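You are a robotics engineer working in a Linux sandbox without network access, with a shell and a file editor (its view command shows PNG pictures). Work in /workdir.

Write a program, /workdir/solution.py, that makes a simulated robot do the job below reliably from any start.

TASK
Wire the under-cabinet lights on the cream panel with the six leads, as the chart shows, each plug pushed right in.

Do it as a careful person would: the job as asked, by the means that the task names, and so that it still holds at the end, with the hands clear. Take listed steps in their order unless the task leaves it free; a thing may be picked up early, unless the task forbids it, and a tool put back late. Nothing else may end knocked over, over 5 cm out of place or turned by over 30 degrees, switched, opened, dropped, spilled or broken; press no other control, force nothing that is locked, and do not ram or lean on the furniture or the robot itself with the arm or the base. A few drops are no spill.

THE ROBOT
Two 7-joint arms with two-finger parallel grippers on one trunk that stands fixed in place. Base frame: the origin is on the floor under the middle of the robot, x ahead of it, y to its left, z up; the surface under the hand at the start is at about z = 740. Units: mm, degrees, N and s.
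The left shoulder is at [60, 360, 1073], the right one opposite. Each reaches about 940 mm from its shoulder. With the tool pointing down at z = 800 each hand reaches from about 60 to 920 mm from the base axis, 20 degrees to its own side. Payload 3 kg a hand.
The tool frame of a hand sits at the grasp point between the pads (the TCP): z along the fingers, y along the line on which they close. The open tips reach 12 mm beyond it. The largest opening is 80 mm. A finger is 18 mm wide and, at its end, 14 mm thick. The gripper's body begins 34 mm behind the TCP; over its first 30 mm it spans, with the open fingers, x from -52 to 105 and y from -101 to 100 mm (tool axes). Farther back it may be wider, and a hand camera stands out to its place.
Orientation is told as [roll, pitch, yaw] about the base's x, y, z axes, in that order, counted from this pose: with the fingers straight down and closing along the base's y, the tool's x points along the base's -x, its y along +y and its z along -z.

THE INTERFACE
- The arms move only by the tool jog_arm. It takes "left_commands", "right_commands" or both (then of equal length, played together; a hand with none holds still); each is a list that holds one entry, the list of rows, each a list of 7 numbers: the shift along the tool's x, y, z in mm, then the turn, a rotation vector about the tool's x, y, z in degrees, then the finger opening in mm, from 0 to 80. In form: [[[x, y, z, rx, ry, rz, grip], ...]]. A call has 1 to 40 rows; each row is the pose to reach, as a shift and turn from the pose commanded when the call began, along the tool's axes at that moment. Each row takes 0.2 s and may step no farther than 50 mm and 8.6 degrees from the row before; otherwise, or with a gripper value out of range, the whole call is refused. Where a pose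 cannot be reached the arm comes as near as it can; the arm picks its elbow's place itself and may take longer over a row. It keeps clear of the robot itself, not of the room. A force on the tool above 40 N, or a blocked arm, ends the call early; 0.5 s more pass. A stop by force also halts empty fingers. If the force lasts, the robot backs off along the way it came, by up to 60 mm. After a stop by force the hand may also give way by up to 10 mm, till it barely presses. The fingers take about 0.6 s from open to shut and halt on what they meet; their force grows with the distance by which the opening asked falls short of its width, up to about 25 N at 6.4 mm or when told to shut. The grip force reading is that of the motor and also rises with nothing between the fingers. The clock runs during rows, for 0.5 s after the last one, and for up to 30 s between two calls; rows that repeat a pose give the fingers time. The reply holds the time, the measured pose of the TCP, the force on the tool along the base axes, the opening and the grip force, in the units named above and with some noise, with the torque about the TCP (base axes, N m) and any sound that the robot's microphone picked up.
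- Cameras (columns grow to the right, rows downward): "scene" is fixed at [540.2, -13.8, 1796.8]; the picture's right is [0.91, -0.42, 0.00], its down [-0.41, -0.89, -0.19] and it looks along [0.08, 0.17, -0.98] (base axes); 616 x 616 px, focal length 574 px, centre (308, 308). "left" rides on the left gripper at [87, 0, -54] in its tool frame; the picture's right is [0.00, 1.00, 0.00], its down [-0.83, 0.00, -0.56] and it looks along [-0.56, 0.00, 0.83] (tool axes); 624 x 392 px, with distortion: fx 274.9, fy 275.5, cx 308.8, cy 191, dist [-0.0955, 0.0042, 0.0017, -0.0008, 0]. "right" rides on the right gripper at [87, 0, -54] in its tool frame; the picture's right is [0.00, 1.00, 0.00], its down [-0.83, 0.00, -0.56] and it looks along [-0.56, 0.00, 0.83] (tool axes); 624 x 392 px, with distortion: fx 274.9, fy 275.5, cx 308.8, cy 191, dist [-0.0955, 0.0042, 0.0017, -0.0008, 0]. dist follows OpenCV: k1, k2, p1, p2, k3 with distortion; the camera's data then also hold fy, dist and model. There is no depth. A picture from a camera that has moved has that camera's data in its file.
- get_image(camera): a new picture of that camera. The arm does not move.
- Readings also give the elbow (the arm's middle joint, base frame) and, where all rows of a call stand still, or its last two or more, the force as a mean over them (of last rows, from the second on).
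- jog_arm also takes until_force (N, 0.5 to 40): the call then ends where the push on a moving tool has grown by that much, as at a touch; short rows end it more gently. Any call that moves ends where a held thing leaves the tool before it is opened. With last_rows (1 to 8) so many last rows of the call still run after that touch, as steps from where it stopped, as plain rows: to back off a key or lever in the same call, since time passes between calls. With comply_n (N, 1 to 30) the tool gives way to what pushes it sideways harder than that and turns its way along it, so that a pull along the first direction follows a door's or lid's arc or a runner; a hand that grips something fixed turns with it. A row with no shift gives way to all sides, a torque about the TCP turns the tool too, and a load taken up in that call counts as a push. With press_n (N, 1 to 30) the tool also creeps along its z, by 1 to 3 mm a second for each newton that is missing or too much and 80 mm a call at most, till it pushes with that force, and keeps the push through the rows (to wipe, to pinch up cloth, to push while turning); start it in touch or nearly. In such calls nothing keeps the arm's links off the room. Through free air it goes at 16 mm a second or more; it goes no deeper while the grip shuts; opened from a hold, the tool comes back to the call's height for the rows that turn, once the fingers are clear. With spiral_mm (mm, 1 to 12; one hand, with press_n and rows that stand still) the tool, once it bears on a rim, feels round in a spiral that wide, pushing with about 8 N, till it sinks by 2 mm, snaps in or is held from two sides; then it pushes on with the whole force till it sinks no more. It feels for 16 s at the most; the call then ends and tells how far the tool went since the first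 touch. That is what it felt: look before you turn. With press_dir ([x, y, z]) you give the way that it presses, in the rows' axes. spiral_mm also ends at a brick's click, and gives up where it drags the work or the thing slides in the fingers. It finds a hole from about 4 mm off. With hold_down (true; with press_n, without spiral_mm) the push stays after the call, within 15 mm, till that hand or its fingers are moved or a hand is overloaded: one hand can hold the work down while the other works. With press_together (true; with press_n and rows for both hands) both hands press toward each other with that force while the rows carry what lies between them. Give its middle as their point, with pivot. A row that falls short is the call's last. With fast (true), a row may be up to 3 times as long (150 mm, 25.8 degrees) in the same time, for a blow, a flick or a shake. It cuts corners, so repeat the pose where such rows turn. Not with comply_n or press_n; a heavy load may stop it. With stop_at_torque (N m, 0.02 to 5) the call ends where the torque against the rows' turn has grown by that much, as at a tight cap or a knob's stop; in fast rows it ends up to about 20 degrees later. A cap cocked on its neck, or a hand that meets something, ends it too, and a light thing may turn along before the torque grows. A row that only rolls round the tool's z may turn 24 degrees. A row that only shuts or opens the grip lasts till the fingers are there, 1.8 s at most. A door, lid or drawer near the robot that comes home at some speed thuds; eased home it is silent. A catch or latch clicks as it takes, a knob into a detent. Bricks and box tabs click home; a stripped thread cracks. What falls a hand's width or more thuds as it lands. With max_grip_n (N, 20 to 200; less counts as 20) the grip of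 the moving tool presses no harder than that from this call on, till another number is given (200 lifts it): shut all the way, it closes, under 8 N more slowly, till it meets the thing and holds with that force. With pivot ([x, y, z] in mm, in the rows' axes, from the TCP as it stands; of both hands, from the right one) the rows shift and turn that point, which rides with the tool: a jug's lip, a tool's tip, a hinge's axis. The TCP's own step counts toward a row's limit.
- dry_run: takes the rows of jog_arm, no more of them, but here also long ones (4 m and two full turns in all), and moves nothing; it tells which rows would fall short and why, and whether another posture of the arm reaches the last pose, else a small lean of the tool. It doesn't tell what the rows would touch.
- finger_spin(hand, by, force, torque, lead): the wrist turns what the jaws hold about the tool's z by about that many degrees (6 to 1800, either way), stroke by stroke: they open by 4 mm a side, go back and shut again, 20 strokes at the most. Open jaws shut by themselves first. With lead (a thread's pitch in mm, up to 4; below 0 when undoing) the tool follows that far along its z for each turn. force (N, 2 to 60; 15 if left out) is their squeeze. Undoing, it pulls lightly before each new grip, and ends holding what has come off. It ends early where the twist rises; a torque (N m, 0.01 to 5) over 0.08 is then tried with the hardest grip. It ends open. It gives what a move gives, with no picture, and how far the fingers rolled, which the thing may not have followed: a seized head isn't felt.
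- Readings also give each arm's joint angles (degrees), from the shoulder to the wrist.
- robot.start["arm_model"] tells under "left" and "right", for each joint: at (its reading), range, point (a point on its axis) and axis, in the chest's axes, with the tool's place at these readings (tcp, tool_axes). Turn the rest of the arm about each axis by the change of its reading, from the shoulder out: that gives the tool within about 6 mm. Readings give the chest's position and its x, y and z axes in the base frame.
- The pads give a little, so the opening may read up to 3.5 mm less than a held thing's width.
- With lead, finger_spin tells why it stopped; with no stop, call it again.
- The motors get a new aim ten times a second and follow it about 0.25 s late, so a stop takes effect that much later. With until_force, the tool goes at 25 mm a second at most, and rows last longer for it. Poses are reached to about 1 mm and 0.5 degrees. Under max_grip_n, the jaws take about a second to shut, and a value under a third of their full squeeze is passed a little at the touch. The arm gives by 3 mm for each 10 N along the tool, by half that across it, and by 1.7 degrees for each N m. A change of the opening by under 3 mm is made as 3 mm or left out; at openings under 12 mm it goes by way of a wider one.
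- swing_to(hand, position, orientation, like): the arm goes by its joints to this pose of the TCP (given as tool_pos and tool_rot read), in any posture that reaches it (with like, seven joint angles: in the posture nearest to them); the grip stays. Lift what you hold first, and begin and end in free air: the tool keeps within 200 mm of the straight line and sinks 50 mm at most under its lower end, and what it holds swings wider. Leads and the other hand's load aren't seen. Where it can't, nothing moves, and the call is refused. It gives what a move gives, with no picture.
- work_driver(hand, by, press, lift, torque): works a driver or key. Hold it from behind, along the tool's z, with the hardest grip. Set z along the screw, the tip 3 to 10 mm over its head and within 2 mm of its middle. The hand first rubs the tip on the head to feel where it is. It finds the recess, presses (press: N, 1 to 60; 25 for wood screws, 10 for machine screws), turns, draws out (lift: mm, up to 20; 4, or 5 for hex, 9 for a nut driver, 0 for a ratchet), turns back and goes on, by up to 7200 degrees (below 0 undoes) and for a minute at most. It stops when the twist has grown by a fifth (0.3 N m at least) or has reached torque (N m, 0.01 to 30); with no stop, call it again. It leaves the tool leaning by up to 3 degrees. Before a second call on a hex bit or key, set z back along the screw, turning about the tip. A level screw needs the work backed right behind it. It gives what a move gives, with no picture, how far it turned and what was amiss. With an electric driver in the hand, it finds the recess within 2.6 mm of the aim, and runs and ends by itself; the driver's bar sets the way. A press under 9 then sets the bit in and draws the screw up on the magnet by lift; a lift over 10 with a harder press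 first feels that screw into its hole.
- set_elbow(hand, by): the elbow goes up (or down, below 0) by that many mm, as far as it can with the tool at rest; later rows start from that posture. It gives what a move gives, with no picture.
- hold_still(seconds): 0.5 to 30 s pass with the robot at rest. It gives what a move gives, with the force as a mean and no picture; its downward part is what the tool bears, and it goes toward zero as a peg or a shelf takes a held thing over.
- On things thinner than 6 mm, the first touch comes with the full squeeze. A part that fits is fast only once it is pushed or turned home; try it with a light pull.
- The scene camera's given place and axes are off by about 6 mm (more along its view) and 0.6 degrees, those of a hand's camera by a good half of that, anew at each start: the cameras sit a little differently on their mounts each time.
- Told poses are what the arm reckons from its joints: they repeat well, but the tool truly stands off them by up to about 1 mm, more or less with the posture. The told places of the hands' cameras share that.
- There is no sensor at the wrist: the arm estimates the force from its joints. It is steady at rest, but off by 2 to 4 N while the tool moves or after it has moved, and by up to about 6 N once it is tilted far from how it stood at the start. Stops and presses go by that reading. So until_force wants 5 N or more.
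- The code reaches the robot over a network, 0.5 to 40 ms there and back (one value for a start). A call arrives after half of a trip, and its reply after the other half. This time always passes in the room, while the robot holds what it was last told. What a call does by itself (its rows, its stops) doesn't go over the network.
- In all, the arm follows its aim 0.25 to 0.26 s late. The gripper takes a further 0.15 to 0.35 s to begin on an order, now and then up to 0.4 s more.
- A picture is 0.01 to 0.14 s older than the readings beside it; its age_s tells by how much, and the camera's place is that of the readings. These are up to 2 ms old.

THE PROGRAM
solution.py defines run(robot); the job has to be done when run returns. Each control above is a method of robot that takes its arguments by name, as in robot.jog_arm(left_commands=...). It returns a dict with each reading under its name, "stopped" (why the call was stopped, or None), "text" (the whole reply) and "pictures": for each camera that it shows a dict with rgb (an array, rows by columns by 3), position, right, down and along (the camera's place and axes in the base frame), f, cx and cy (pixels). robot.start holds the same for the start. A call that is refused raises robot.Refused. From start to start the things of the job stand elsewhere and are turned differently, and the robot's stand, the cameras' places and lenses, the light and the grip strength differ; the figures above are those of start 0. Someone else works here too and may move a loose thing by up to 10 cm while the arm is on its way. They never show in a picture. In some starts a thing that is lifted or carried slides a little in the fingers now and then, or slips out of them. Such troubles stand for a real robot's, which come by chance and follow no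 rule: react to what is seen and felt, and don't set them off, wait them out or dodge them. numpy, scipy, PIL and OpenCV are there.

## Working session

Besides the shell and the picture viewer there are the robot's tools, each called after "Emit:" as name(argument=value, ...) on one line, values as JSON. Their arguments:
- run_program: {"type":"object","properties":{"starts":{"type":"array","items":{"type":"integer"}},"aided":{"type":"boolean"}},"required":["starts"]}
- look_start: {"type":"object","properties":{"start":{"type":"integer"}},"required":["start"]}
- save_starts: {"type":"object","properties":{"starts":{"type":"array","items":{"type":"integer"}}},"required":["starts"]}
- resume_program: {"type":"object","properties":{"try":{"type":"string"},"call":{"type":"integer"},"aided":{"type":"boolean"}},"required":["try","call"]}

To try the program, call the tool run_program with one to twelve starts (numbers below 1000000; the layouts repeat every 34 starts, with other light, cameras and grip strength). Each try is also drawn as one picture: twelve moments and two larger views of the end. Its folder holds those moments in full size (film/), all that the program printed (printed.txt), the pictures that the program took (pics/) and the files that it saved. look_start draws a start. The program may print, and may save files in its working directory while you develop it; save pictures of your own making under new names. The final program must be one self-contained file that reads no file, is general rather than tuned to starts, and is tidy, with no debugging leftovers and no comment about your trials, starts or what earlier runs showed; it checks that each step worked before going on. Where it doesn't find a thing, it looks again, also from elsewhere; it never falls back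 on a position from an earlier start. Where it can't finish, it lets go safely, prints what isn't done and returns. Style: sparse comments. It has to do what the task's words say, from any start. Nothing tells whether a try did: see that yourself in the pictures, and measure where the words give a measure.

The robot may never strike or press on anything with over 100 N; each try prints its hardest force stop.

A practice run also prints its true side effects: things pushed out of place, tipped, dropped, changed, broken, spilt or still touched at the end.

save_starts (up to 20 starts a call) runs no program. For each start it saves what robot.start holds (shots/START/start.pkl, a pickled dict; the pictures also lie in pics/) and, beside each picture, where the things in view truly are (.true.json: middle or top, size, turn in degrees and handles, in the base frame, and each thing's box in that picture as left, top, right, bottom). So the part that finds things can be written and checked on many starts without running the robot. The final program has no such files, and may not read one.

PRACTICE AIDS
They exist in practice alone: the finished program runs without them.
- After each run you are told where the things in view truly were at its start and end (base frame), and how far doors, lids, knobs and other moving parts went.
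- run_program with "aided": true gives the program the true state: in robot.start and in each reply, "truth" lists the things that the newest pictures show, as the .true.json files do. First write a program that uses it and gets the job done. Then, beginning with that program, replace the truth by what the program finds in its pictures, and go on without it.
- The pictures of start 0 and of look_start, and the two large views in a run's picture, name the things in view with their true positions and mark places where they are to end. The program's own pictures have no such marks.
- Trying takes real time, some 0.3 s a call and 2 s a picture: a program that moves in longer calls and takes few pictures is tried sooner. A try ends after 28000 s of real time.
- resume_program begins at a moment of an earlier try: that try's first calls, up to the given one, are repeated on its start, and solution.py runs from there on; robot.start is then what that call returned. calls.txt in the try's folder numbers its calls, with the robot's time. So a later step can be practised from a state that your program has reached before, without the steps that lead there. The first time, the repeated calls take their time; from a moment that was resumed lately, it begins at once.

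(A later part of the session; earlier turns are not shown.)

```bash
cd /workdir; python3 -c "
import json,pickle,numpy as np
np.set_printoptions(suppress=True,precision=1,linewidth=200)
from collections import Counter
C=Counter()
for i in range(40):
    T={}
    for c in ['scene','left','right']:
        for t in json.load(open(f'shots/{i}/pics/000_{c}.true.json'))['things']:
            T[(t['name'],tuple(t['centre']))]=t
    g=[t for k,t in T.items() if k[0]=='grey sensor lead'][0]
    dy=g['centre'][1]-345
    for k,t in T.items():
        if 'plug' in k[0]:
            C[(k[0],k[1][0],k[1][1]-dy,k[1][2],t['tilt'],tuple(t['size']))]+=1
for k in sorted(C): print(k,C[k])
"
cat > lib0.py <<'E'
import numpy as np, cv2, pickle, json
def proj(p,P):
    d=np.asarray(P,float)-p['position']
    x=d@p['right'];y=d@p['down'];z=d@p['along']
    x=x/z;y=y/z
    if 'dist' in p:
        k1,k2,p1,p2,k3=p['dist'];r=x*x+y*y
        s=1+k1*r+k2*r*r+k3*r**3
        x,y=x*s+2*p1*x*y+p2*(r+2*x*x),y*s+p1*(r+2*y*y)+2*p2*x*y
    return np.stack([p['f']*x+p['cx'],p.get('fy',p['f'])*y+p['cy']],-1)
def ortho(p,x0,x1,y0,y1,z,s):
    xs=np.arange(x1,x0,-1/s);ys=np.arange(y1,y0,-1/s)
    P=np.stack([*np.meshgrid(xs,ys,indexing='ij'),np.full((len(xs),len(ys)),z)],-1)
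    uv=proj(p,P).astype(np.float32)
    return cv2.remap(p['rgb'],uv[...,0],uv[...,1],cv2.INTER_CUBIC)
E
python3 -c "
from lib0 import *
ims=[]
for i in [1,2,10,14,18,20,21,22,24,27,29,32]:
    d=pickle.load(open(f'shots/{i}/start.pkl','rb'))
    dy=50 if i in (4,9,21,25,27,38) else 0
    ims.append(ortho(d['pictures']['scene'],690,890,-320+dy,580+dy,775,1.0)[...,::-1])
cv2.imwrite('v/a.png',np.hstack([np.vstack(ims[:6]),np.vstack(ims[6:])]))
"
```

```text
('grey sensor plug', 674.0, 177.0, 754.0, 90, (16.0, 12.0, 48.0)) 40
('grey sensor plug', 674.0, 513.0, 754.0, 90, (16.0, 12.0, 48.0)) 40
('red supply plug', 570.0, 179.0, 754.0, 90, (16.0, 12.0, 44.0)) 40
('red supply plug', 570.0, 511.0, 754.0, 90, (16.0, 12.0, 44.0)) 40
('red supply plug', 622.0, 179.0, 754.0, 90, (16.0, 12.0, 44.0)) 40
('red supply plug', 622.0, 511.0, 754.0, 90, (16.0, 12.0, 44.0)) 40
('white lamp plug', 570.0, -251.0, 754.0, 90, (16.0, 12.0, 43.0)) 21
('white lamp plug', 570.0, -250.0, 754.0, 90, (16.0, 12.0, 43.0)) 19
('white lamp plug', 570.0, 80.0, 754.0, 90, (16.0, 12.0, 43.0)) 40
('white lamp plug', 622.0, -251.0, 754.0, 90, (16.0, 12.0, 43.0)) 21
('white lamp plug', 622.0, -250.0, 754.0, 90, (16.0, 12.0, 43.0)) 19
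('white lamp plug', 622.0, 80.0, 754.0, 90, (16.0, 12.0, 43.0)) 40
```

View /workdir/v/a.png

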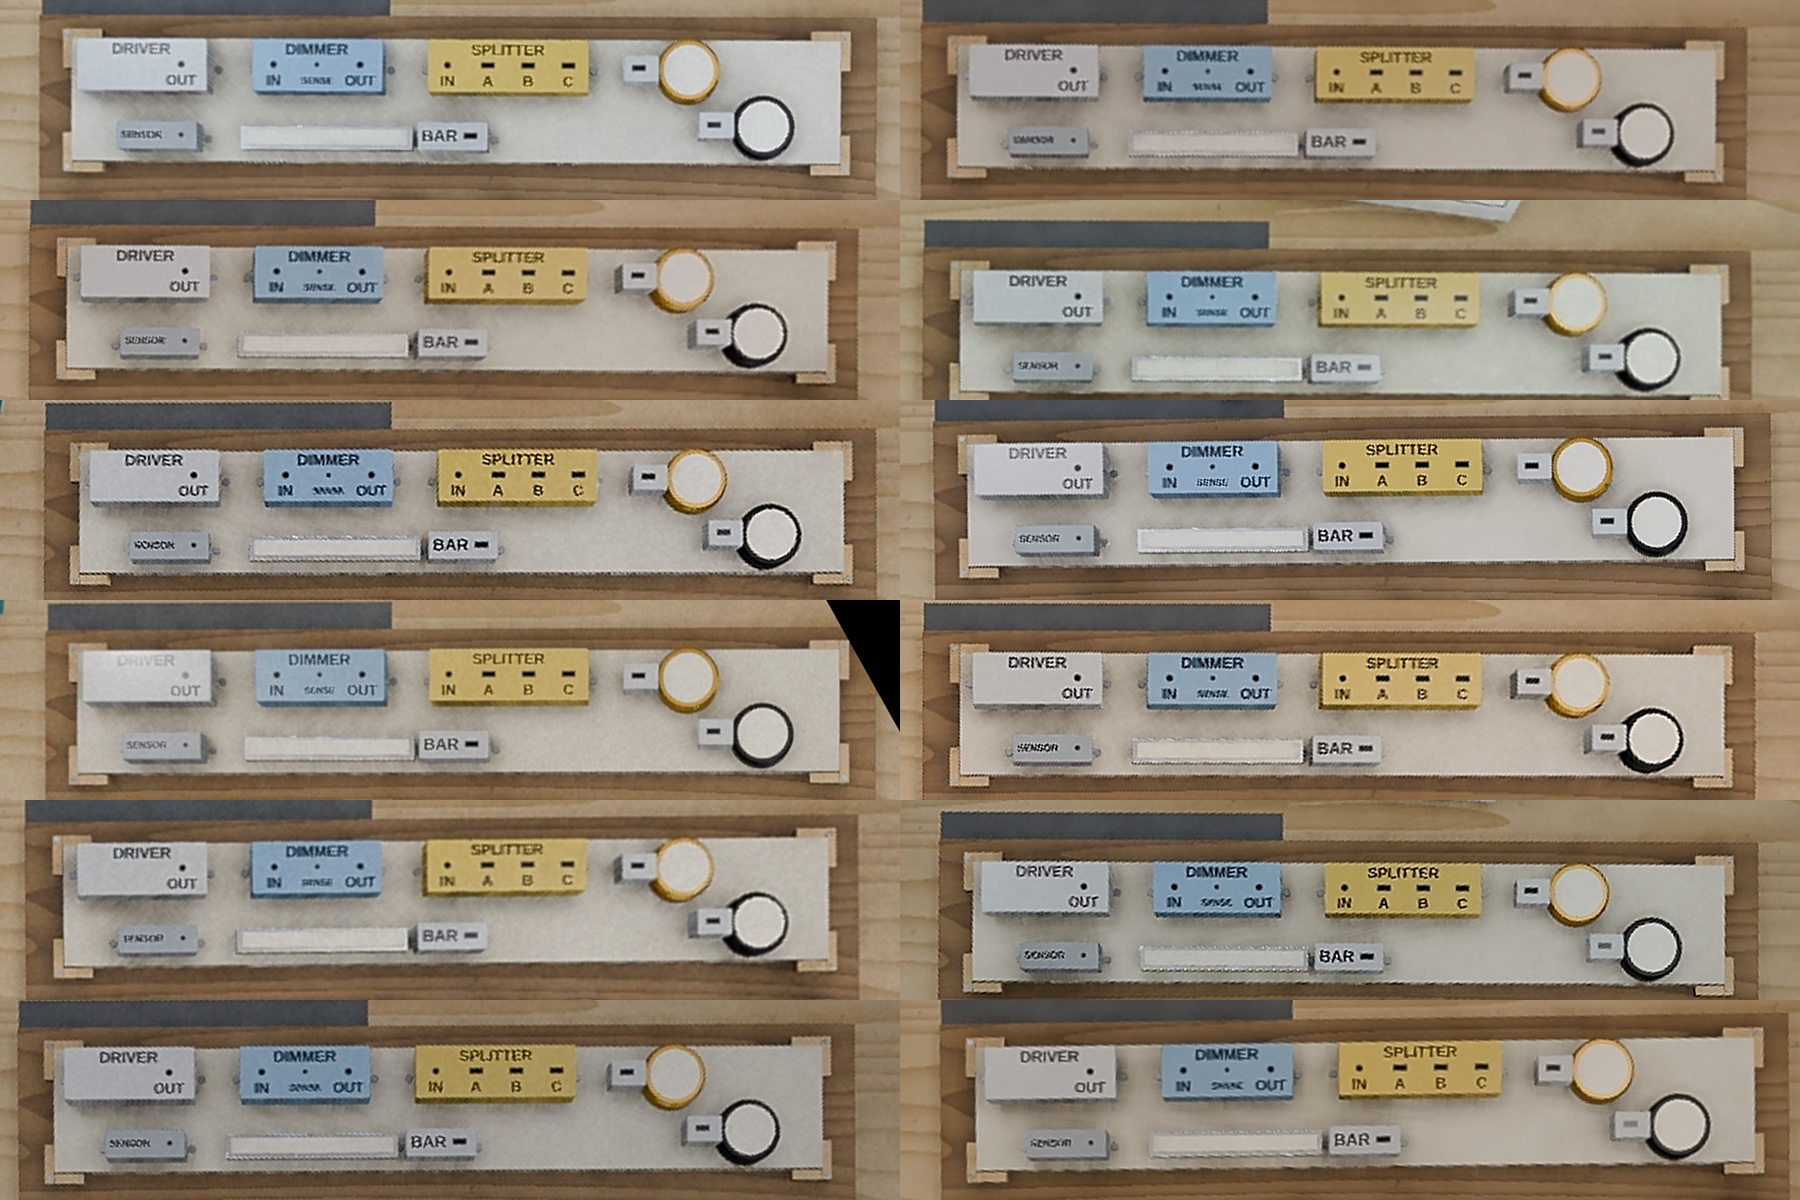

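```bash
cd /workdir; cat > base.py <<'E'
import numpy as np, cv2, pickle, time
from scipy.spatial.transform import Rotation as Rot
np.set_printoptions(suppress=True,precision=2,linewidth=200)
R0=np.diag([-1.,1,-1])
def rpy(r): return Rot.from_euler('xyz',r,degrees=True).as_matrix()@R0
def to_rpy(R): return Rot.from_matrix(R@R0.T).as_euler('xyz',degrees=True)
class B:
    def __init__(s,robot):
        s.r=robot; s.last=robot.start; s.grip={h:robot.start[h+'_opening'] for h in('left','right')}; s.log=[]
    def pose(s,h): return np.array(s.last[h+'_tool_pos'],float),rpy(s.last[h+'_tool_rot'])
    def move(s,h,p=None,R=None,grip=None,step=35,turn=7,hold=0,**kw):
        p0,Ra=s.pose(h)
        p=p0 if p is None else np.array(p,float); R=Ra if R is None else R
        if grip is not None: s.grip[h]=grip
        d=Ra.T@(p-p0); w=Rot.from_matrix(Ra.T@R).as_rotvec(degrees=True)
        n=int(max(1,np.ceil(np.linalg.norm(d)/step),np.ceil(np.linalg.norm(w)/turn)))
        rows=[[*(d*k/n),*(w*k/n),s.grip[h]] for k in range(1,n+1)]
        rows+=[rows[-1]]*hold
        rows=[[float(v) for v in r] for r in rows]
        t=time.time()
        s.last=s.r.jog_arm(**{h+'_commands':[rows]},**kw)
        q,Q=s.pose(h)
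        print(h,'->',p,to_rpy(R),'got',q,to_rpy(Q),'F',s.last[h+'_contact_force'],'open',s.last[h+'_opening'],s.last[h+'_finger_force'],'t',s.last['time_s'],s.last['stopped'],list(s.last.get('pictures',{})),'real %.1f'%(time.time()-t))
        return s.last
    def pic(s,cam,name):
        r=s.r.get_image(camera=cam); s.last=r
        pickle.dump({k:v for k,v in r.items() if k!='pictures'}|{'pic':dict(r['pictures'][cam])},open(name+'.pkl','wb'))
        return r['pictures'][cam]
E
cat > ex1.py <<'E'
def run(robot):
    b=B(robot)
    r=b.move('left',[700,440,900],rpy([0,0,0]))
    print(r['text'])
    print(r.keys())
    b.pic('left','a0')
    b.move('left',[620,500,830],rpy([0,0,0])); b.pic('left','a1')
    b.move('left',[620,180,830],rpy([0,0,0])); b.pic('left','a2')
    b.move('left',[780,380,850],rpy([0,-20,0])); b.pic('left','a3')
    b.move('left',[800,260,850],rpy([0,-20,0])); b.pic('left','a4')
    b.move('left',[500,400,950],rpy([0,0,0]))
    b.move('right',[620,60,800],rpy([0,0,0])); b.pic('right','a5')
    b.move('right',[620,-250,800],rpy([0,0,0])); b.pic('right','a6')
    b.move('right',[780,-100,850],rpy([0,-20,0])); b.pic('right','a7')
    b.move('right',[780,60,850],rpy([0,-20,0])); b.pic('right','a8')
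    b.move('right',[520,60,950],rpy([60,0,0])); b.pic('right','a9')
    b.move('right',[520,60,950],rpy([0,-40,90])); b.pic('right','a10')
    print(robot.dry_run(left_commands=[[[-600,0,0,0,0,0,80]]])['text'])
E
cat base.py ex1.py > solution.py
```

```text
(no output)
```

Emit:
run_program(starts=[0])

```text
start 0: the program crashed; ended at 3 s after 2 calls; force stops 0; side effects: none; picture: runs/003_start0/film.png
truly, at the start (base frame, mm): red supply lead middle [570.0, 345.0, 749.0]; red supply plug middle [570.0, 511.0, 754.0], turned -75.0 degrees; red supply plug middle [570.0, 179.0, 754.0], turned -52.0 degrees; red supply lead middle [622.0, 345.0, 749.0]; red supply plug middle [622.0, 511.0, 754.0], turned -75.0 degrees; red supply plug middle [622.0, 179.0, 754.0], turned -53.0 degrees; grey sensor lead middle [674.0, 345.0, 749.0]; grey sensor plug middle [674.0, 513.0, 754.0], turned -79.0 degrees; grey sensor plug middle [674.0, 177.0, 754.0], turned -57.0 degrees; white lamp lead middle [570.0, -85.0, 749.0]; white lamp plug middle [570.0, 80.0, 754.0], turned -71.0 degrees; white lamp plug middle [570.0, -250.0, 754.0], turned -59.0 degrees; white lamp lead middle [622.0, -85.0, 749.0]; white lamp plug middle [622.0, 80.0, 754.0], turned -71.0 degrees; white lamp plug middle [622.0, -250.0, 754.0], turned -59.0 degrees; white lamp lead middle [674.0, -85.0, 749.0]
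truly, at the end (base frame, mm): red supply lead middle [570.0, 345.0, 749.0]; red supply plug middle [570.0, 511.0, 754.0], turned -75.0 degrees; red supply plug middle [570.0, 179.0, 754.0], turned -52.0 degrees; red supply lead middle [622.0, 345.0, 749.0]; red supply plug middle [622.0, 511.0, 754.0], turned -75.0 degrees; red supply plug middle [622.0, 179.0, 754.0], turned -53.0 degrees; grey sensor lead middle [674.0, 345.0, 749.0]; grey sensor plug middle [674.0, 513.0, 754.0], turned -79.0 degrees; grey sensor plug middle [674.0, 177.0, 754.0], turned -57.0 degrees; white lamp lead middle [570.0, -85.0, 749.0]; white lamp plug middle [570.0, 80.0, 754.0], turned -71.0 degrees; white lamp plug middle [570.0, -250.0, 754.0], turned -59.0 degrees; white lamp lead middle [622.0, -85.0, 749.0]; white lamp plug middle [622.0, 80.0, 754.0], turned -71.0 degrees; white lamp plug middle [622.0, -250.0, 754.0], turned -59.0 degrees; white lamp lead middle [674.0, -85.0, 749.0]
left -> [700. 440. 900.] [0. 0. 0.] got [699.7 439.7 900.9] [0. 0. 0.] F [0.3, -1.8, -0.7] open 80.0 0.0 t 2.7 None [] real 1.2
time_s: 2.7
left_tool_pos: [699.7, 439.7, 900.9]
left_tool_rot: [0.0, 0.0, 0.0]
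left_contact_force: [0.3, -1.8, -0.7]
left_torque: [0.09, 0.15, 0.06]
left_opening: 80.0
left_finger_force: 0.0
left_joint angles: [-11.5, 28.2, 4.8, 105.5, -3.2, 46.5, -5.1]
left_elbow: [278.9, 397.9, 1313.2]
right_tool_pos: [545.2, -15.0, 1012.9]
right_tool_rot: [0.0, 0.0, 0.0]
right_contact_force: [-0.1, 0.8, 0.2]
right_torque: [-0.08, -0.13, -0.16]
right_opening: 80.0
right_finger_force: 0.1
right_joint angles: [31.2, 11.3, 4.4, 112.8, -1.0, 55.9, 36.1]
right_elbow: [179.1, -280.9, 1366.9]
left joints allow a turn about the tool's z of: [230.0, -160.0]
chest position: [-0.1, -0.1, 1073.0]
chest axes: [[1.0, 0.0, 0.0], [0.0, 1.0, 0.0], [0.0, 0.0, 1.0]]
dict_keys(['stopped', 'text', 'time_s', 'left_tool_pos', 'left_tool_rot', 'left_contact_force', 'left_torque', 'left_opening', 'left_finger_force', 'left_joint angles', 'left_elbow', 'right_tool_pos', 'right_tool_rot', 'right_contact_force', 'right_torque', 'right_opening', 'right_finger_force', 'right_joint angles', 'right_elbow', "left joints allow a turn about the tool's z of", 'chest position', 'chest axes', 'pictures'])
Traceback (most recent call last):
  File "solution.py", line 35, in run
    b.move('left',[620,500,830],rpy([0,0,0])); b.pic('left','a1')
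    ~~~~~~^^^^^^^^^^^^^^^^^^^^^^^^^^^^^^^^^^^
  File "solution.py", line 12, in move
    p0,Ra=s.pose(h)
          ~~~~~~^^^
  File "solution.py", line 10, in pose
    def pose(s,h): return np.array(s.last[h+'_tool_pos'],float),rpy(s.last[h+'_tool_rot'])
                                   ~~~~~~^^^^^^^^^^^^^^^
KeyError: 'left_tool_pos'
```

```bash
cd /workdir; python3 - <<'E'
s=open('base.py').read()
s=s.replace("r=s.r.get_image(camera=cam); s.last=r","r=s.r.get_image(camera=cam)").replace("for k,v in r.items() if k!='pictures'","for k,v in s.last.items() if k!='pictures'")
open('base.py','w').write(s)
E
cat base.py ex1.py > solution.py; ls -R runs | head -40; cat runs/*/calls.txt; python3 -c "
import pickle,glob
for f in glob.glob('runs/003*/**/a0.pkl',recursive=True):
    d=pickle.load(open(f,'rb')); print({k:v for k,v in d.items() if k!='pic'})"
```

```text
runs:
003_start0

runs/003_start0:
a0.pkl
calls.txt
film
film.png
pics
printed.txt
solution.py

runs/003_start0/film:
00_0s.png
01_0s.png
02_0s.png
03_0s.png
04_0s.png
05_0s.png
06_3s.png
07_3s.png
08_3s.png
09_3s.png
10_3s.png
11_3s.png

runs/003_start0/pics:
000_left.json
000_left.png
000_right.json
000_right.png
000_scene.json
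000_scene.png
002_left.json
002_left.png
1 2.7 s jog_arm
2 2.7 s get_image
{'stopped': None, 'text': 'taken', 'taken': ''}
```

Emit:
run_program(starts=[0])

```text
start 0: the program ran to its end; ended at 26 s after 24 calls; force stops 0; side effects: none; picture: runs/004_start0/film.png
truly, at the start (base frame, mm): red supply lead middle [570.0, 345.0, 749.0]; red supply plug middle [570.0, 511.0, 754.0], turned -75.0 degrees; red supply plug middle [570.0, 179.0, 754.0], turned -52.0 degrees; red supply lead middle [622.0, 345.0, 749.0]; red supply plug middle [622.0, 511.0, 754.0], turned -75.0 degrees; red supply plug middle [622.0, 179.0, 754.0], turned -53.0 degrees; grey sensor lead middle [674.0, 345.0, 749.0]; grey sensor plug middle [674.0, 513.0, 754.0], turned -79.0 degrees; grey sensor plug middle [674.0, 177.0, 754.0], turned -57.0 degrees; white lamp lead middle [570.0, -85.0, 749.0]; white lamp plug middle [570.0, 80.0, 754.0], turned -71.0 degrees; white lamp plug middle [570.0, -250.0, 754.0], turned -59.0 degrees; white lamp lead middle [622.0, -85.0, 749.0]; white lamp plug middle [622.0, 80.0, 754.0], turned -71.0 degrees; white lamp plug middle [622.0, -250.0, 754.0], turned -59.0 degrees; white lamp lead middle [674.0, -85.0, 749.0]
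truly, at the end (base frame, mm): red supply lead middle [570.0, 345.0, 749.0]; red supply plug middle [570.0, 511.0, 754.0], turned -75.0 degrees; red supply plug middle [570.0, 179.0, 754.0], turned -52.0 degrees; red supply lead middle [622.0, 345.0, 749.0]; red supply plug middle [622.0, 511.0, 754.0], turned -75.0 degrees; red supply plug middle [622.0, 179.0, 754.0], turned -53.0 degrees; grey sensor lead middle [674.0, 345.0, 749.0]; grey sensor plug middle [674.0, 513.0, 754.0], turned -79.0 degrees; grey sensor plug middle [674.0, 177.0, 754.0], turned -57.0 degrees; white lamp lead middle [570.0, -85.0, 749.0]; white lamp plug middle [570.0, 80.0, 754.0], turned -71.0 degrees; white lamp plug middle [570.0, -250.0, 754.0], turned -59.0 degrees; white lamp lead middle [622.0, -85.0, 749.0]; white lamp plug middle [622.0, 80.0, 754.0], turned -71.0 degrees; white lamp plug middle [622.0, -250.0, 754.0], turned -59.0 degrees; white lamp lead middle [674.0, -85.0, 749.0]
force: [-0.3, 0.6, 0.4]
right_torque: [-0.06, -0.06, -0.25]
right_opening: 80.0
right_finger_force: 0.1
right_joint angles: [31.2, 11.3, 4.4, 112.8, -1.0, 55.9, 36.1]
right_elbow: [179.1, -280.9, 1366.9]
left joints allow a turn about the tool's z of: [230.0, -160.0]
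chest position: [-0.4, -0.2, 1073.0]
chest axes: [[1.0, -0.0001, 0.0003], [0.0001, 1.0, 0.0001], [-0.0003, -0.0001, 1.0]]
dict_keys(['stopped', 'text', 'time_s', 'left_tool_pos', 'left_tool_rot', 'left_contact_force', 'left_torque', 'left_opening', 'left_finger_force', 'left_joint angles', 'left_elbow', 'right_tool_pos', 'right_tool_rot', 'right_contact_force', 'right_torque', 'right_opening', 'right_finger_force', 'right_joint angles', 'right_elbow', "left joints allow a turn about the tool's z of", 'chest position', 'chest axes', 'pictures'])
left -> [620. 500. 830.] [0. 0. 0.] got [620.1 500.4 829.9] [ 0.  -0.1  0. ] F [0.6, -1.1, -0.2] open 80.0 0.1 t 3.3 None [] real 0.7
left -> [620. 180. 830.] [0. 0. 0.] got [619.6 179.9 830.1] [0.2 0.  0.1] F [1.2, -0.5, -0.5] open 80.0 0.0 t 5.9 None [] real 1.2
left -> [780. 380. 850.] [  0. -20.   0.] got [780.1 379.2 849.6] [ -0.5 -19.8  -0.1] F [0.1, -0.6, 0.1] open 80.0 0.1 t 8.1 None [] real 1.0
left -> [800. 260. 850.] [  0. -20.   0.] got [800.8 260.8 848.3] [  0.6 -20.2   0.3] F [0.6, -0.8, -0.4] open 80.0 0.0 t 9.4 None [] real 0.7
left -> [500. 400. 950.] [0. 0. 0.] got [501.2 402.3 948.8] [-0.4 -0.1 -0.1] F [0.4, -1.0, -0.3] open 80.0 0.1 t 12.0 None [] real 1.2
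right -> [620.  60. 800.] [0. 0. 0.] got [619.6  59.9 800.7] [0.  0.1 0. ] F [0.3, 0.2, 1.1] open 80.0 0.0 t 13.9 None [] real 1.0
right -> [ 620. -250.  800.] [0. 0. 0.] got [ 619.7 -250.1  799.2] [0.2 0.  0.1] F [0.1, 1.2, -0.1] open 80.0 0.1 t 16.3 None [] real 1.1
right -> [ 780. -100.  850.] [  0. -20.   0.] got [ 780.6 -100.8  849.7] [ -0.1 -19.9  -0.1] F [-1.1, 0.3, 1.4] open 80.0 0.1 t 18.2 None [] real 0.9
right -> [780.  60. 850.] [  0. -20.   0.] got [779.9  60.4 850.3] [ -0.1 -20.   -0.1] F [-1.7, -0.7, 0.9] open 80.0 0.0 t 19.8 None [] real 0.7
right -> [520.  60. 950.] [60.  0.  0.] got [517.9  60.8 949.5] [59.8 -0.5  0. ] F [-1.5, 0.0, 1.2] open 80.0 0.1 t 22.4 None [] real 1.2
right -> [520.  60. 950.] [ -0. -40.  90.] got [521.8  59.  948.9] [  0.6 -40.   89.9] F [-0.5, -0.2, 0.3] open 80.0 0.0 t 25.8 None [] real 1.5
left hand would fall short: row 1 (row 1: the arm is stretched; short by 240.0 mm and 0.0 degrees; no clear posture reaches the last pose from here)
```

```bash
cd /workdir; ls runs/004_start0/pics runs/004_start0; python3 -c "
import pickle,cv2,numpy as np
ims=[pickle.load(open(f'runs/004_start0/a{i}.pkl','rb'))['pic']['rgb'][...,::-1] for i in range(11)]
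ims.append(ims[-1]*0)
cv2.imwrite('v/a.png',np.vstack([np.hstack(ims[r*3:r*3+3]) for r in range(4)]))"
```

```text
runs/004_start0:
a0.pkl
a1.pkl
a10.pkl
a2.pkl
a3.pkl
a4.pkl
a5.pkl
a6.pkl
a7.pkl
a8.pkl
a9.pkl
calls.txt
film
film.png
pics
printed.txt
solution.py

runs/004_start0/pics:
000_left.json
000_left.png
000_right.json
000_right.png
000_scene.json
000_scene.png
002_left.json
002_left.png
004_left.json
004_left.png
007_left.json
007_left.png
009_left.json
009_left.png
011_left.json
011_left.png
015_right.json
015_right.png
017_right.json
017_right.png
020_right.json
020_right.png
022_right.json
022_right.png
024_right.json
024_right.png
027_right.json
027_right.png
```

View /workdir/v/a.png

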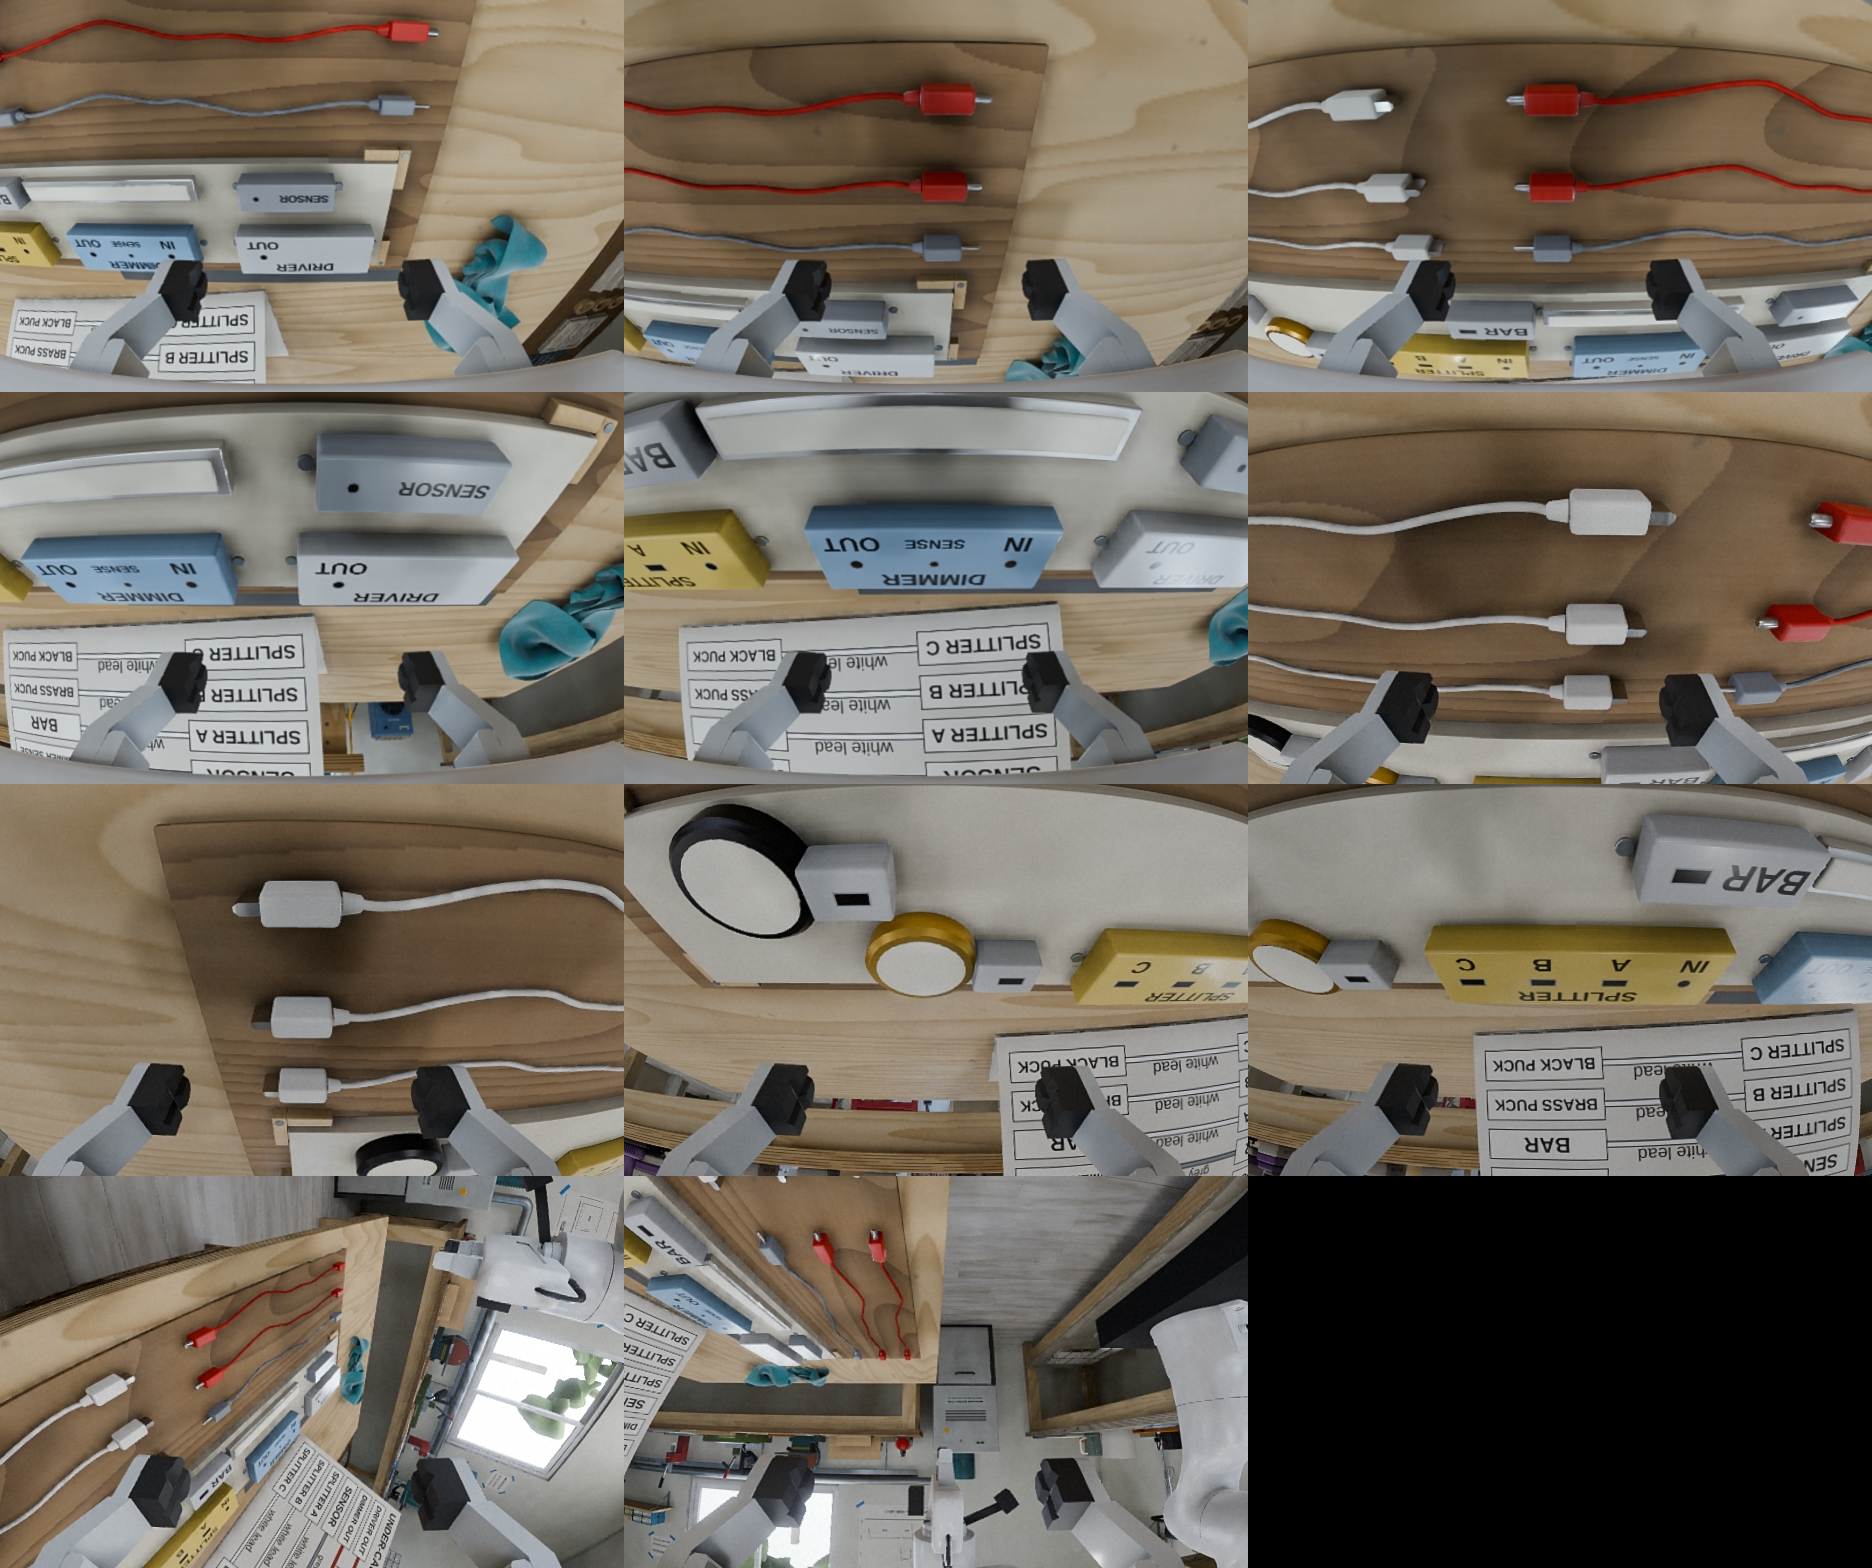

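```bash
cd /workdir; cat >> base.py <<'E'
CAMP=np.array([87.,0,-54]); CAMR=np.array([[0,1,0],[-0.827,0,-0.5622],[-0.5622,0,0.827]]).T
def look(target,along,down,dist):
    a=np.array(along,float);a/=np.linalg.norm(a); d=np.array(down,float); d-=a*(a@d); d/=np.linalg.norm(d)
    C=np.stack([np.cross(d,a),d,a],1); R=Rot.from_matrix(C@CAMR.T).as_matrix()
    return np.array(target,float)-a*dist-R@CAMP,R
E
cat > ex2.py <<'E'
def run(robot):
    b=B(robot)
    b.move('left',[560,330,900],rpy([0,0,0]),grip=12)
    b.move('right',[560,-100,1000],rpy([0,0,90]))
    b.move('right',*look([540,330,940],[0,1,0],[0,0,1],330)); b.pic('right','a0')
    b.move('right',*look([540,330,940],[0,1,0],[0,0,1],260)); b.pic('right','a1')
    b.move('left',[560,330,900],rpy([0,0,90]),grip=30); b.pic('right','a2'); b.pic('left','a3')
    b.move('left',[560,330,900],rpy([0,0,-90]),grip=12); b.pic('right','a4'); b.pic('left','a5')
    b.move('left',[560,400,1000],rpy([0,0,0]),grip=80)
    b.move('right',[560,-100,1000],rpy([0,0,90]))
    b.move('right',[560,-100,1000],rpy([0,0,0]))
    k=6
    for y in (-130,-40,50,130):
        for x,yaw,z in ((830,0,860),(760,0,900),(800,60 ,870),(800,-40,870)):
            if y>100 and x>780: continue
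            b.move('right',[x,y,z],rpy([0,0,yaw])); b.pic('right',f'a{k}'); k+=1
    b.move('right',[560,-200,1000],rpy([0,0,0]))
    for y in (50,150,260,400):
        for x,yaw,z in ((830,0,860),(760,0,900),(800,-60 ,870),(800,40,870)):
            if y<100 and x>780: continue
            b.move('left',[x,y,z],rpy([0,0,yaw])); b.pic('left',f'a{k}'); k+=1
E
cat base.py ex2.py > solution.py
```

```text
(no output)
```

Emit:
run_program(starts=[0])

```text
start 0: the program ran to its end; ended at 88 s after 68 calls; force stops 0; side effects: none; picture: runs/005_start0/film.png
truly, at the start (base frame, mm): red supply lead middle [570.0, 345.0, 749.0]; red supply plug middle [570.0, 511.0, 754.0], turned -75.0 degrees; red supply plug middle [570.0, 179.0, 754.0], turned -52.0 degrees; red supply lead middle [622.0, 345.0, 749.0]; red supply plug middle [622.0, 511.0, 754.0], turned -75.0 degrees; red supply plug middle [622.0, 179.0, 754.0], turned -53.0 degrees; grey sensor lead middle [674.0, 345.0, 749.0]; grey sensor plug middle [674.0, 513.0, 754.0], turned -79.0 degrees; grey sensor plug middle [674.0, 177.0, 754.0], turned -57.0 degrees; white lamp lead middle [570.0, -85.0, 749.0]; white lamp plug middle [570.0, 80.0, 754.0], turned -71.0 degrees; white lamp plug middle [570.0, -250.0, 754.0], turned -59.0 degrees; white lamp lead middle [622.0, -85.0, 749.0]; white lamp plug middle [622.0, 80.0, 754.0], turned -71.0 degrees; white lamp plug middle [622.0, -250.0, 754.0], turned -59.0 degrees; white lamp lead middle [674.0, -85.0, 749.0]
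truly, at the end (base frame, mm): red supply lead middle [570.0, 345.0, 749.0]; red supply plug middle [570.0, 511.0, 754.0], turned -75.0 degrees; red supply plug middle [570.0, 179.0, 754.0], turned -52.0 degrees; red supply lead middle [622.0, 345.0, 749.0]; red supply plug middle [622.0, 511.0, 754.0], turned -75.0 degrees; red supply plug middle [622.0, 179.0, 754.0], turned -53.0 degrees; grey sensor lead middle [674.0, 345.0, 749.0]; grey sensor plug middle [674.0, 513.0, 754.0], turned -79.0 degrees; grey sensor plug middle [674.0, 177.0, 754.0], turned -57.0 degrees; white lamp lead middle [570.0, -85.0, 749.0]; white lamp plug middle [570.0, 80.0, 754.0], turned -71.0 degrees; white lamp plug middle [570.0, -250.0, 754.0], turned -59.0 degrees; white lamp lead middle [622.0, -85.0, 749.0]; white lamp plug middle [622.0, 80.0, 754.0], turned -71.0 degrees; white lamp plug middle [622.0, -250.0, 754.0], turned -59.0 degrees; white lamp lead middle [674.0, -85.0, 749.0]
.1 t 46.8 None [] real 0.4
right -> [760.  50. 900.] [0. 0. 0.] got [768.1  27.3 892.4] [-0.1 -0.2 -9.7] F [1.0, -0.1, -0.6] open 80.0 0.0 t 48.4 None [] real 0.8
right -> [800.  50. 870.] [ 0.  0. 60.] got [768.4  27.3 891.5] [-0.1 -0.2 -6.2] F [0.5, -0.4, -0.6] open 80.0 0.1 t 49.1 None [] real 0.4
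right -> [800.  50. 870.] [  0.   0. -40.] got [768.5  27.2 890.5] [ 0.  -0.2 -7.1] F [0.2, -0.3, -1.1] open 80.0 0.1 t 49.9 None [] real 0.4
right -> [760. 130. 900.] [0. 0. 0.] got [767.7  29.  890.8] [ 0.  -0.2 -7.1] F [-0.3, -0.1, -0.9] open 80.0 0.1 t 50.6 None [] real 0.4
right -> [ 560. -200. 1000.] [0. 0. 0.] got [ 560.6 -201.   999.8] [ 0.  -0.3 -0.2] F [0.6, -0.6, -0.6] open 80.0 0.0 t 53.7 None [] real 1.4
left -> [760.  50. 900.] [0. 0. 0.] got [759.9  52.5 899. ] [0.2 0.1 0.2] F [0.1, -1.1, -0.4] open 79.5 0.0 t 57.4 None [] real 1.8
left -> [830. 150. 860.] [0. 0. 0.] got [830.7 147.2 860.1] [-0.2  0.2 -0.3] F [-0.8, 0.0, 1.0] open 79.5 0.1 t 59.5 None [] real 1.0
left -> [760. 150. 900.] [0. 0. 0.] got [759.9 150.5 898.6] [-0.1 -0.1 -0. ] F [0.4, -1.2, 0.7] open 79.5 0.1 t 61.4 None [] real 0.9
left -> [800. 150. 870.] [  0.   0. -60.] got [800.1 150.4 870.8] [  0.   0. -60.] F [-0.2, -1.0, 0.6] open 79.5 0.0 t 64.5 None [] real 1.4
left -> [800. 150. 870.] [ 0.  0. 40.] got [799.8 148.7 870.5] [-0.1 -0.1 40.2] F [0.5, -0.6, -0.4] open 79.5 0.1 t 68.1 None [] real 1.6
left -> [830. 260. 860.] [0. 0. 0.] got [830.3 260.5 860.8] [ 0.   0.2 -0.5] F [1.4, -1.1, -0.5] open 79.5 0.1 t 69.9 None [] real 1.1
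left -> [760. 260. 900.] [0. 0. 0.] got [760.2 259.7 898.6] [0.2 0.  0.2] F [0.4, -1.4, 0.3] open 79.5 0.1 t 71.8 None [] real 0.9
left -> [800. 260. 870.] [  0.   0. -60.] got [799.4 260.  870.2] [  0.    0.  -59.8] F [0.2, -0.9, -1.3] open 79.5 0.0 t 74.9 None [] real 1.4
left -> [800. 260. 870.] [ 0.  0. 40.] got [800.4 259.7 870.5] [-0.2  0.  40.3] F [0.5, -1.4, -0.9] open 79.5 0.1 t 78.5 None [] real 1.6
left -> [830. 400. 860.] [0. 0. 0.] got [830.  400.1 860.6] [ 0.2  0.1 -0.5] F [0.0, -0.5, 0.0] open 79.5 0.1 t 80.2 None [] real 0.8
left -> [760. 400. 900.] [0. 0. 0.] got [760.9 400.  898.4] [-0.1  0.   0.2] F [-0.2, 0.1, -0.8] open 79.5 0.0 t 82.2 None [] real 0.8
left -> [800. 400. 870.] [  0.   0. -60.] got [800.1 400.3 871.1] [  0.   -0.3 -60.4] F [0.6, -1.1, 0.0] open 79.5 0.1 t 84.5 None [] real 1.0
left -> [800. 400. 870.] [ 0.  0. 40.] got [800.3 399.4 869. ] [ 0.4 -0.1 40.4] F [0.4, -1.7, -0.6] open 79.5 0.0 t 88.2 None [] real 1.6
```

```bash
cd /workdir; head -30 runs/005_start0/printed.txt | cut -c1-200; cat > mont.py <<'E'
import sys,pickle,cv2,numpy as np
def mont(ims,out,cols=3,s=1):
    ims=[cv2.resize(i,None,fx=s,fy=s,interpolation=cv2.INTER_CUBIC) if s!=1 else i for i in ims]
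    h=max(i.shape[0] for i in ims);w=max(i.shape[1] for i in ims)
    ims=[np.pad(i,((0,h-i.shape[0]),(0,w-i.shape[1]),(0,0))) for i in ims]
    while len(ims)%cols: ims.append(ims[0]*0)
    cv2.imwrite(out,np.vstack([np.hstack(ims[r:r+cols]) for r in range(0,len(ims),cols)]))
if __name__=='__main__':
    cols=int(sys.argv[1]);s=float(sys.argv[2])
    ims=[np.ascontiguousarray(pickle.load(open(f,'rb'))['pic']['rgb'][...,::-1]) if f.endswith('pkl') else cv2.imread(f) for f in sys.argv[3:]]
    for im,f in zip(ims,sys.argv[3:]): cv2.putText(im,f.split('/')[-1][:-4],(3,14),0,0.5,(0,255,0),1)
    mont(ims,'/workdir/v/a.png',cols,s)
E
python3 mont.py 2 1.5 runs/005_start0/a{0,1,2,3,4,5}.pkl
```

```text
left -> [560. 330. 900.] [0. 0. 0.] got [559.7 329.5 900.4] [0.2 0.2 0.2] F [0.2, -0.7, 0.3] open 12.2 0.1 t 1.8 None [] real 0.9
right -> [ 560. -100. 1000.] [ 0.  0. 90.] got [ 559.8 -100.2 1000.5] [-0.2  0.  90. ] F [0.8, 0.2, 0.4] open 80.0 0.0 t 4.9 None [] real 1.5
right -> [540.    93.57 981.59] [ -0.   -55.79  90.  ] got [540.3  94.4 982.1] [  0.4 -55.7  89.6] F [0.1, -0.2, -0.4] open 80.0 0.0 t 7.0 None [] real 1.0
right -> [540.   163.57 981.59] [ -0.   -55.79  90.  ] got [540.2 162.5 980.9] [  0.5 -55.6  89.6] F [-0.8, -1.0, 0.8] open 80.0 0.1 t 8.0 None [] real 0.5
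left -> [560. 330. 900.] [ 0.  0. 90.] got [560.3 330.  899.4] [-0.1 -0.1 89.9] F [0.4, -1.2, -0.1] open 30.2 0.0 t 11.1 None [] real 1.5
left -> [560. 330. 900.] [  0.   0. -90.] got [560.3 330.3 899.6] [  0.1  -0.2 -90.2] F [0.9, -1.6, -0.2] open 12.2 0.0 t 16.9 None [] real 2.6
left -> [ 560.  400. 1000.] [0. 0. 0.] got [ 559.1  399.6 1000.6] [ 0.  -0.2  0.2] F [0.2, -0.6, -1.3] open 79.5 0.0 t 21.1 None [] real 1.8
right -> [ 560. -100. 1000.] [ 0.  0. 90.] got [559.8 -99.  999.3] [-0.3 -0.3 90. ] F [-0.3, 1.3, -0.1] open 80.0 0.0 t 24.0 None [] real 1.3
right -> [ 560. -100. 1000.] [0. 0. 0.] got [ 560.7 -101.6  999.9] [-0.1  0.1  0.2] F [-1.0, 0.7, 0.0] open 80.0 0.1 t 27.9 None [] real 1.9
right -> [ 830. -130.  860.] [0. 0. 0.] got [ 829.5 -130.2  860.8] [-0.1  0.1  0.2] F [-0.8, -0.3, 0.5] open 80.0 0.1 t 30.3 None [] real 1.2
right -> [ 760. -130.  900.] [0. 0. 0.] got [ 759.3 -129.6  898.6] [ 0.  -0.1 -0.3] F [-0.2, 0.9, -0.5] open 80.0 0.0 t 31.5 None [] real 0.6
right -> [ 800. -130.  870.] [ 0.  0. 60.] got [ 800.9 -129.7  869.9] [ 0.1  0.2 60.3] F [-0.1, -0.7, -0.8] open 80.0 0.1 t 33.9 None [] real 1.1
right -> [ 800. -130.  870.] [  0.   0. -40.] got [ 799.5 -130.   870.5] [  0.4  -0.2 -40.5] F [-0.5, 0.6, -0.2] open 80.0 0.0 t 37.4 None [] real 1.6
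right -> [830. -40. 860.] [0. 0. 0.] got [815.2 -77.9 864.6] [  0.    0.  -16.5] F [-1.0, 0.6, 0.4] open 80.0 0.0 t 38.8 None [] real 0.7
right -> [760. -40. 900.] [0. 0. 0.] got [759.9 -40.1 899.8] [ 0.4  0.  -0.1] F [0.0, 0.0, -1.6] open 80.0 0.0 t 40.1 None [] real 0.6
right -> [800. -40. 870.] [ 0.  0. 60.] got [800.4 -39.9 870.2] [-0.1  0.1 60.1] F [0.1, 0.6, 0.7] open 80.0 0.1 t 42.5 None [] real 1.1
right -> [800. -40. 870.] [  0.   0. -40.] got [799.8 -40.3 869. ] [ -0.1   0.  -40.2] F [0.1, 0.9, -0.3] open 80.0 0.1 t 46.0 None [] real 1.8
right -> [830.  50. 860.] [0. 0. 0.] got [799.5 -38.1 869.1] [  0.    0.  -38.9] F [0.5, -0.2, -0.4] open 80.0 0.1 t 46.8 None [] real 0.4
right -> [760.  50. 900.] [0. 0. 0.] got [768.1  27.3 892.4] [-0.1 -0.2 -9.7] F [1.0, -0.1, -0.6] open 80.0 0.0 t 48.4 None [] real 0.8
right -> [800.  50. 870.] [ 0.  0. 60.] got [768.4  27.3 891.5] [-0.1 -0.2 -6.2] F [0.5, -0.4, -0.6] open 80.0 0.1 t 49.1 None [] real 0.4
right -> [800.  50. 870.] [  0.   0. -40.] got [768.5  27.2 890.5] [ 0.  -0.2 -7.1] F [0.2, -0.3, -1.1] open 80.0 0.1 t 49.9 None [] real 0.4
right -> [760. 130. 900.] [0. 0. 0.] got [767.7  29.  890.8] [ 0.  -0.2 -7.1] F [-0.3, -0.1, -0.9] open 80.0 0.1 t 50.6 None [] real 0.4
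right -> [ 560. -200. 1000.] [0. 0. 0.] got [ 560.6 -201.   999.8] [ 0.  -0.3 -0.2] F [0.6, -0.6, -0.6] open 80.0 0.0 t 53.7 None [] real 1.4
left -> [760.  50. 900.] [0. 0. 0.] got [759.9  52.5 899. ] [0.2 0.1 0.2] F [0.1, -1.1, -0.4] open 79.5 0.0 t 57.4 None [] real 1.8
left -> [830. 150. 860.] [0. 0. 0.] got [830.7 147.2 860.1] [-0.2  0.2 -0.3] F [-0.8, 0.0, 1.0] open 79.5 0.1 t 59.5 None [] real 1.0
left -> [760. 150. 900.] [0. 0. 0.] got [759.9 150.5 898.6] [-0.1 -0.1 -0. ] F [0.4, -1.2, 0.7] open 79.5 0.1 t 61.4 None [] real 0.9
left -> [800. 150. 870.] [  0.   0. -60.] got [800.1 150.4 870.8] [  0.   0. -60.] F [-0.2, -1.0, 0.6] open 79.5 0.0 t 64.5 None [] real 1.4
left -> [800. 150. 870.] [ 0.  0. 40.] got [799.8 148.7 870.5] [-0.1 -0.1 40.2] F [0.5, -0.6, -0.4] open 79.5 0.1 t 68.1 None [] real 1.6
left -> [830. 260. 860.] [0. 0. 0.] got [830.3 260.5 860.8] [ 0.   0.2 -0.5] F [1.4, -1.1, -0.5] open 79.5 0.1 t 69.9 None [] real 1.1
left -> [760. 260. 900.] [0. 0. 0.] got [760.2 259.7 898.6] [0.2 0.  0.2] F [0.4, -1.4, 0.3] open 79.5 0.1 t 71.8 None [] real 0.9
```

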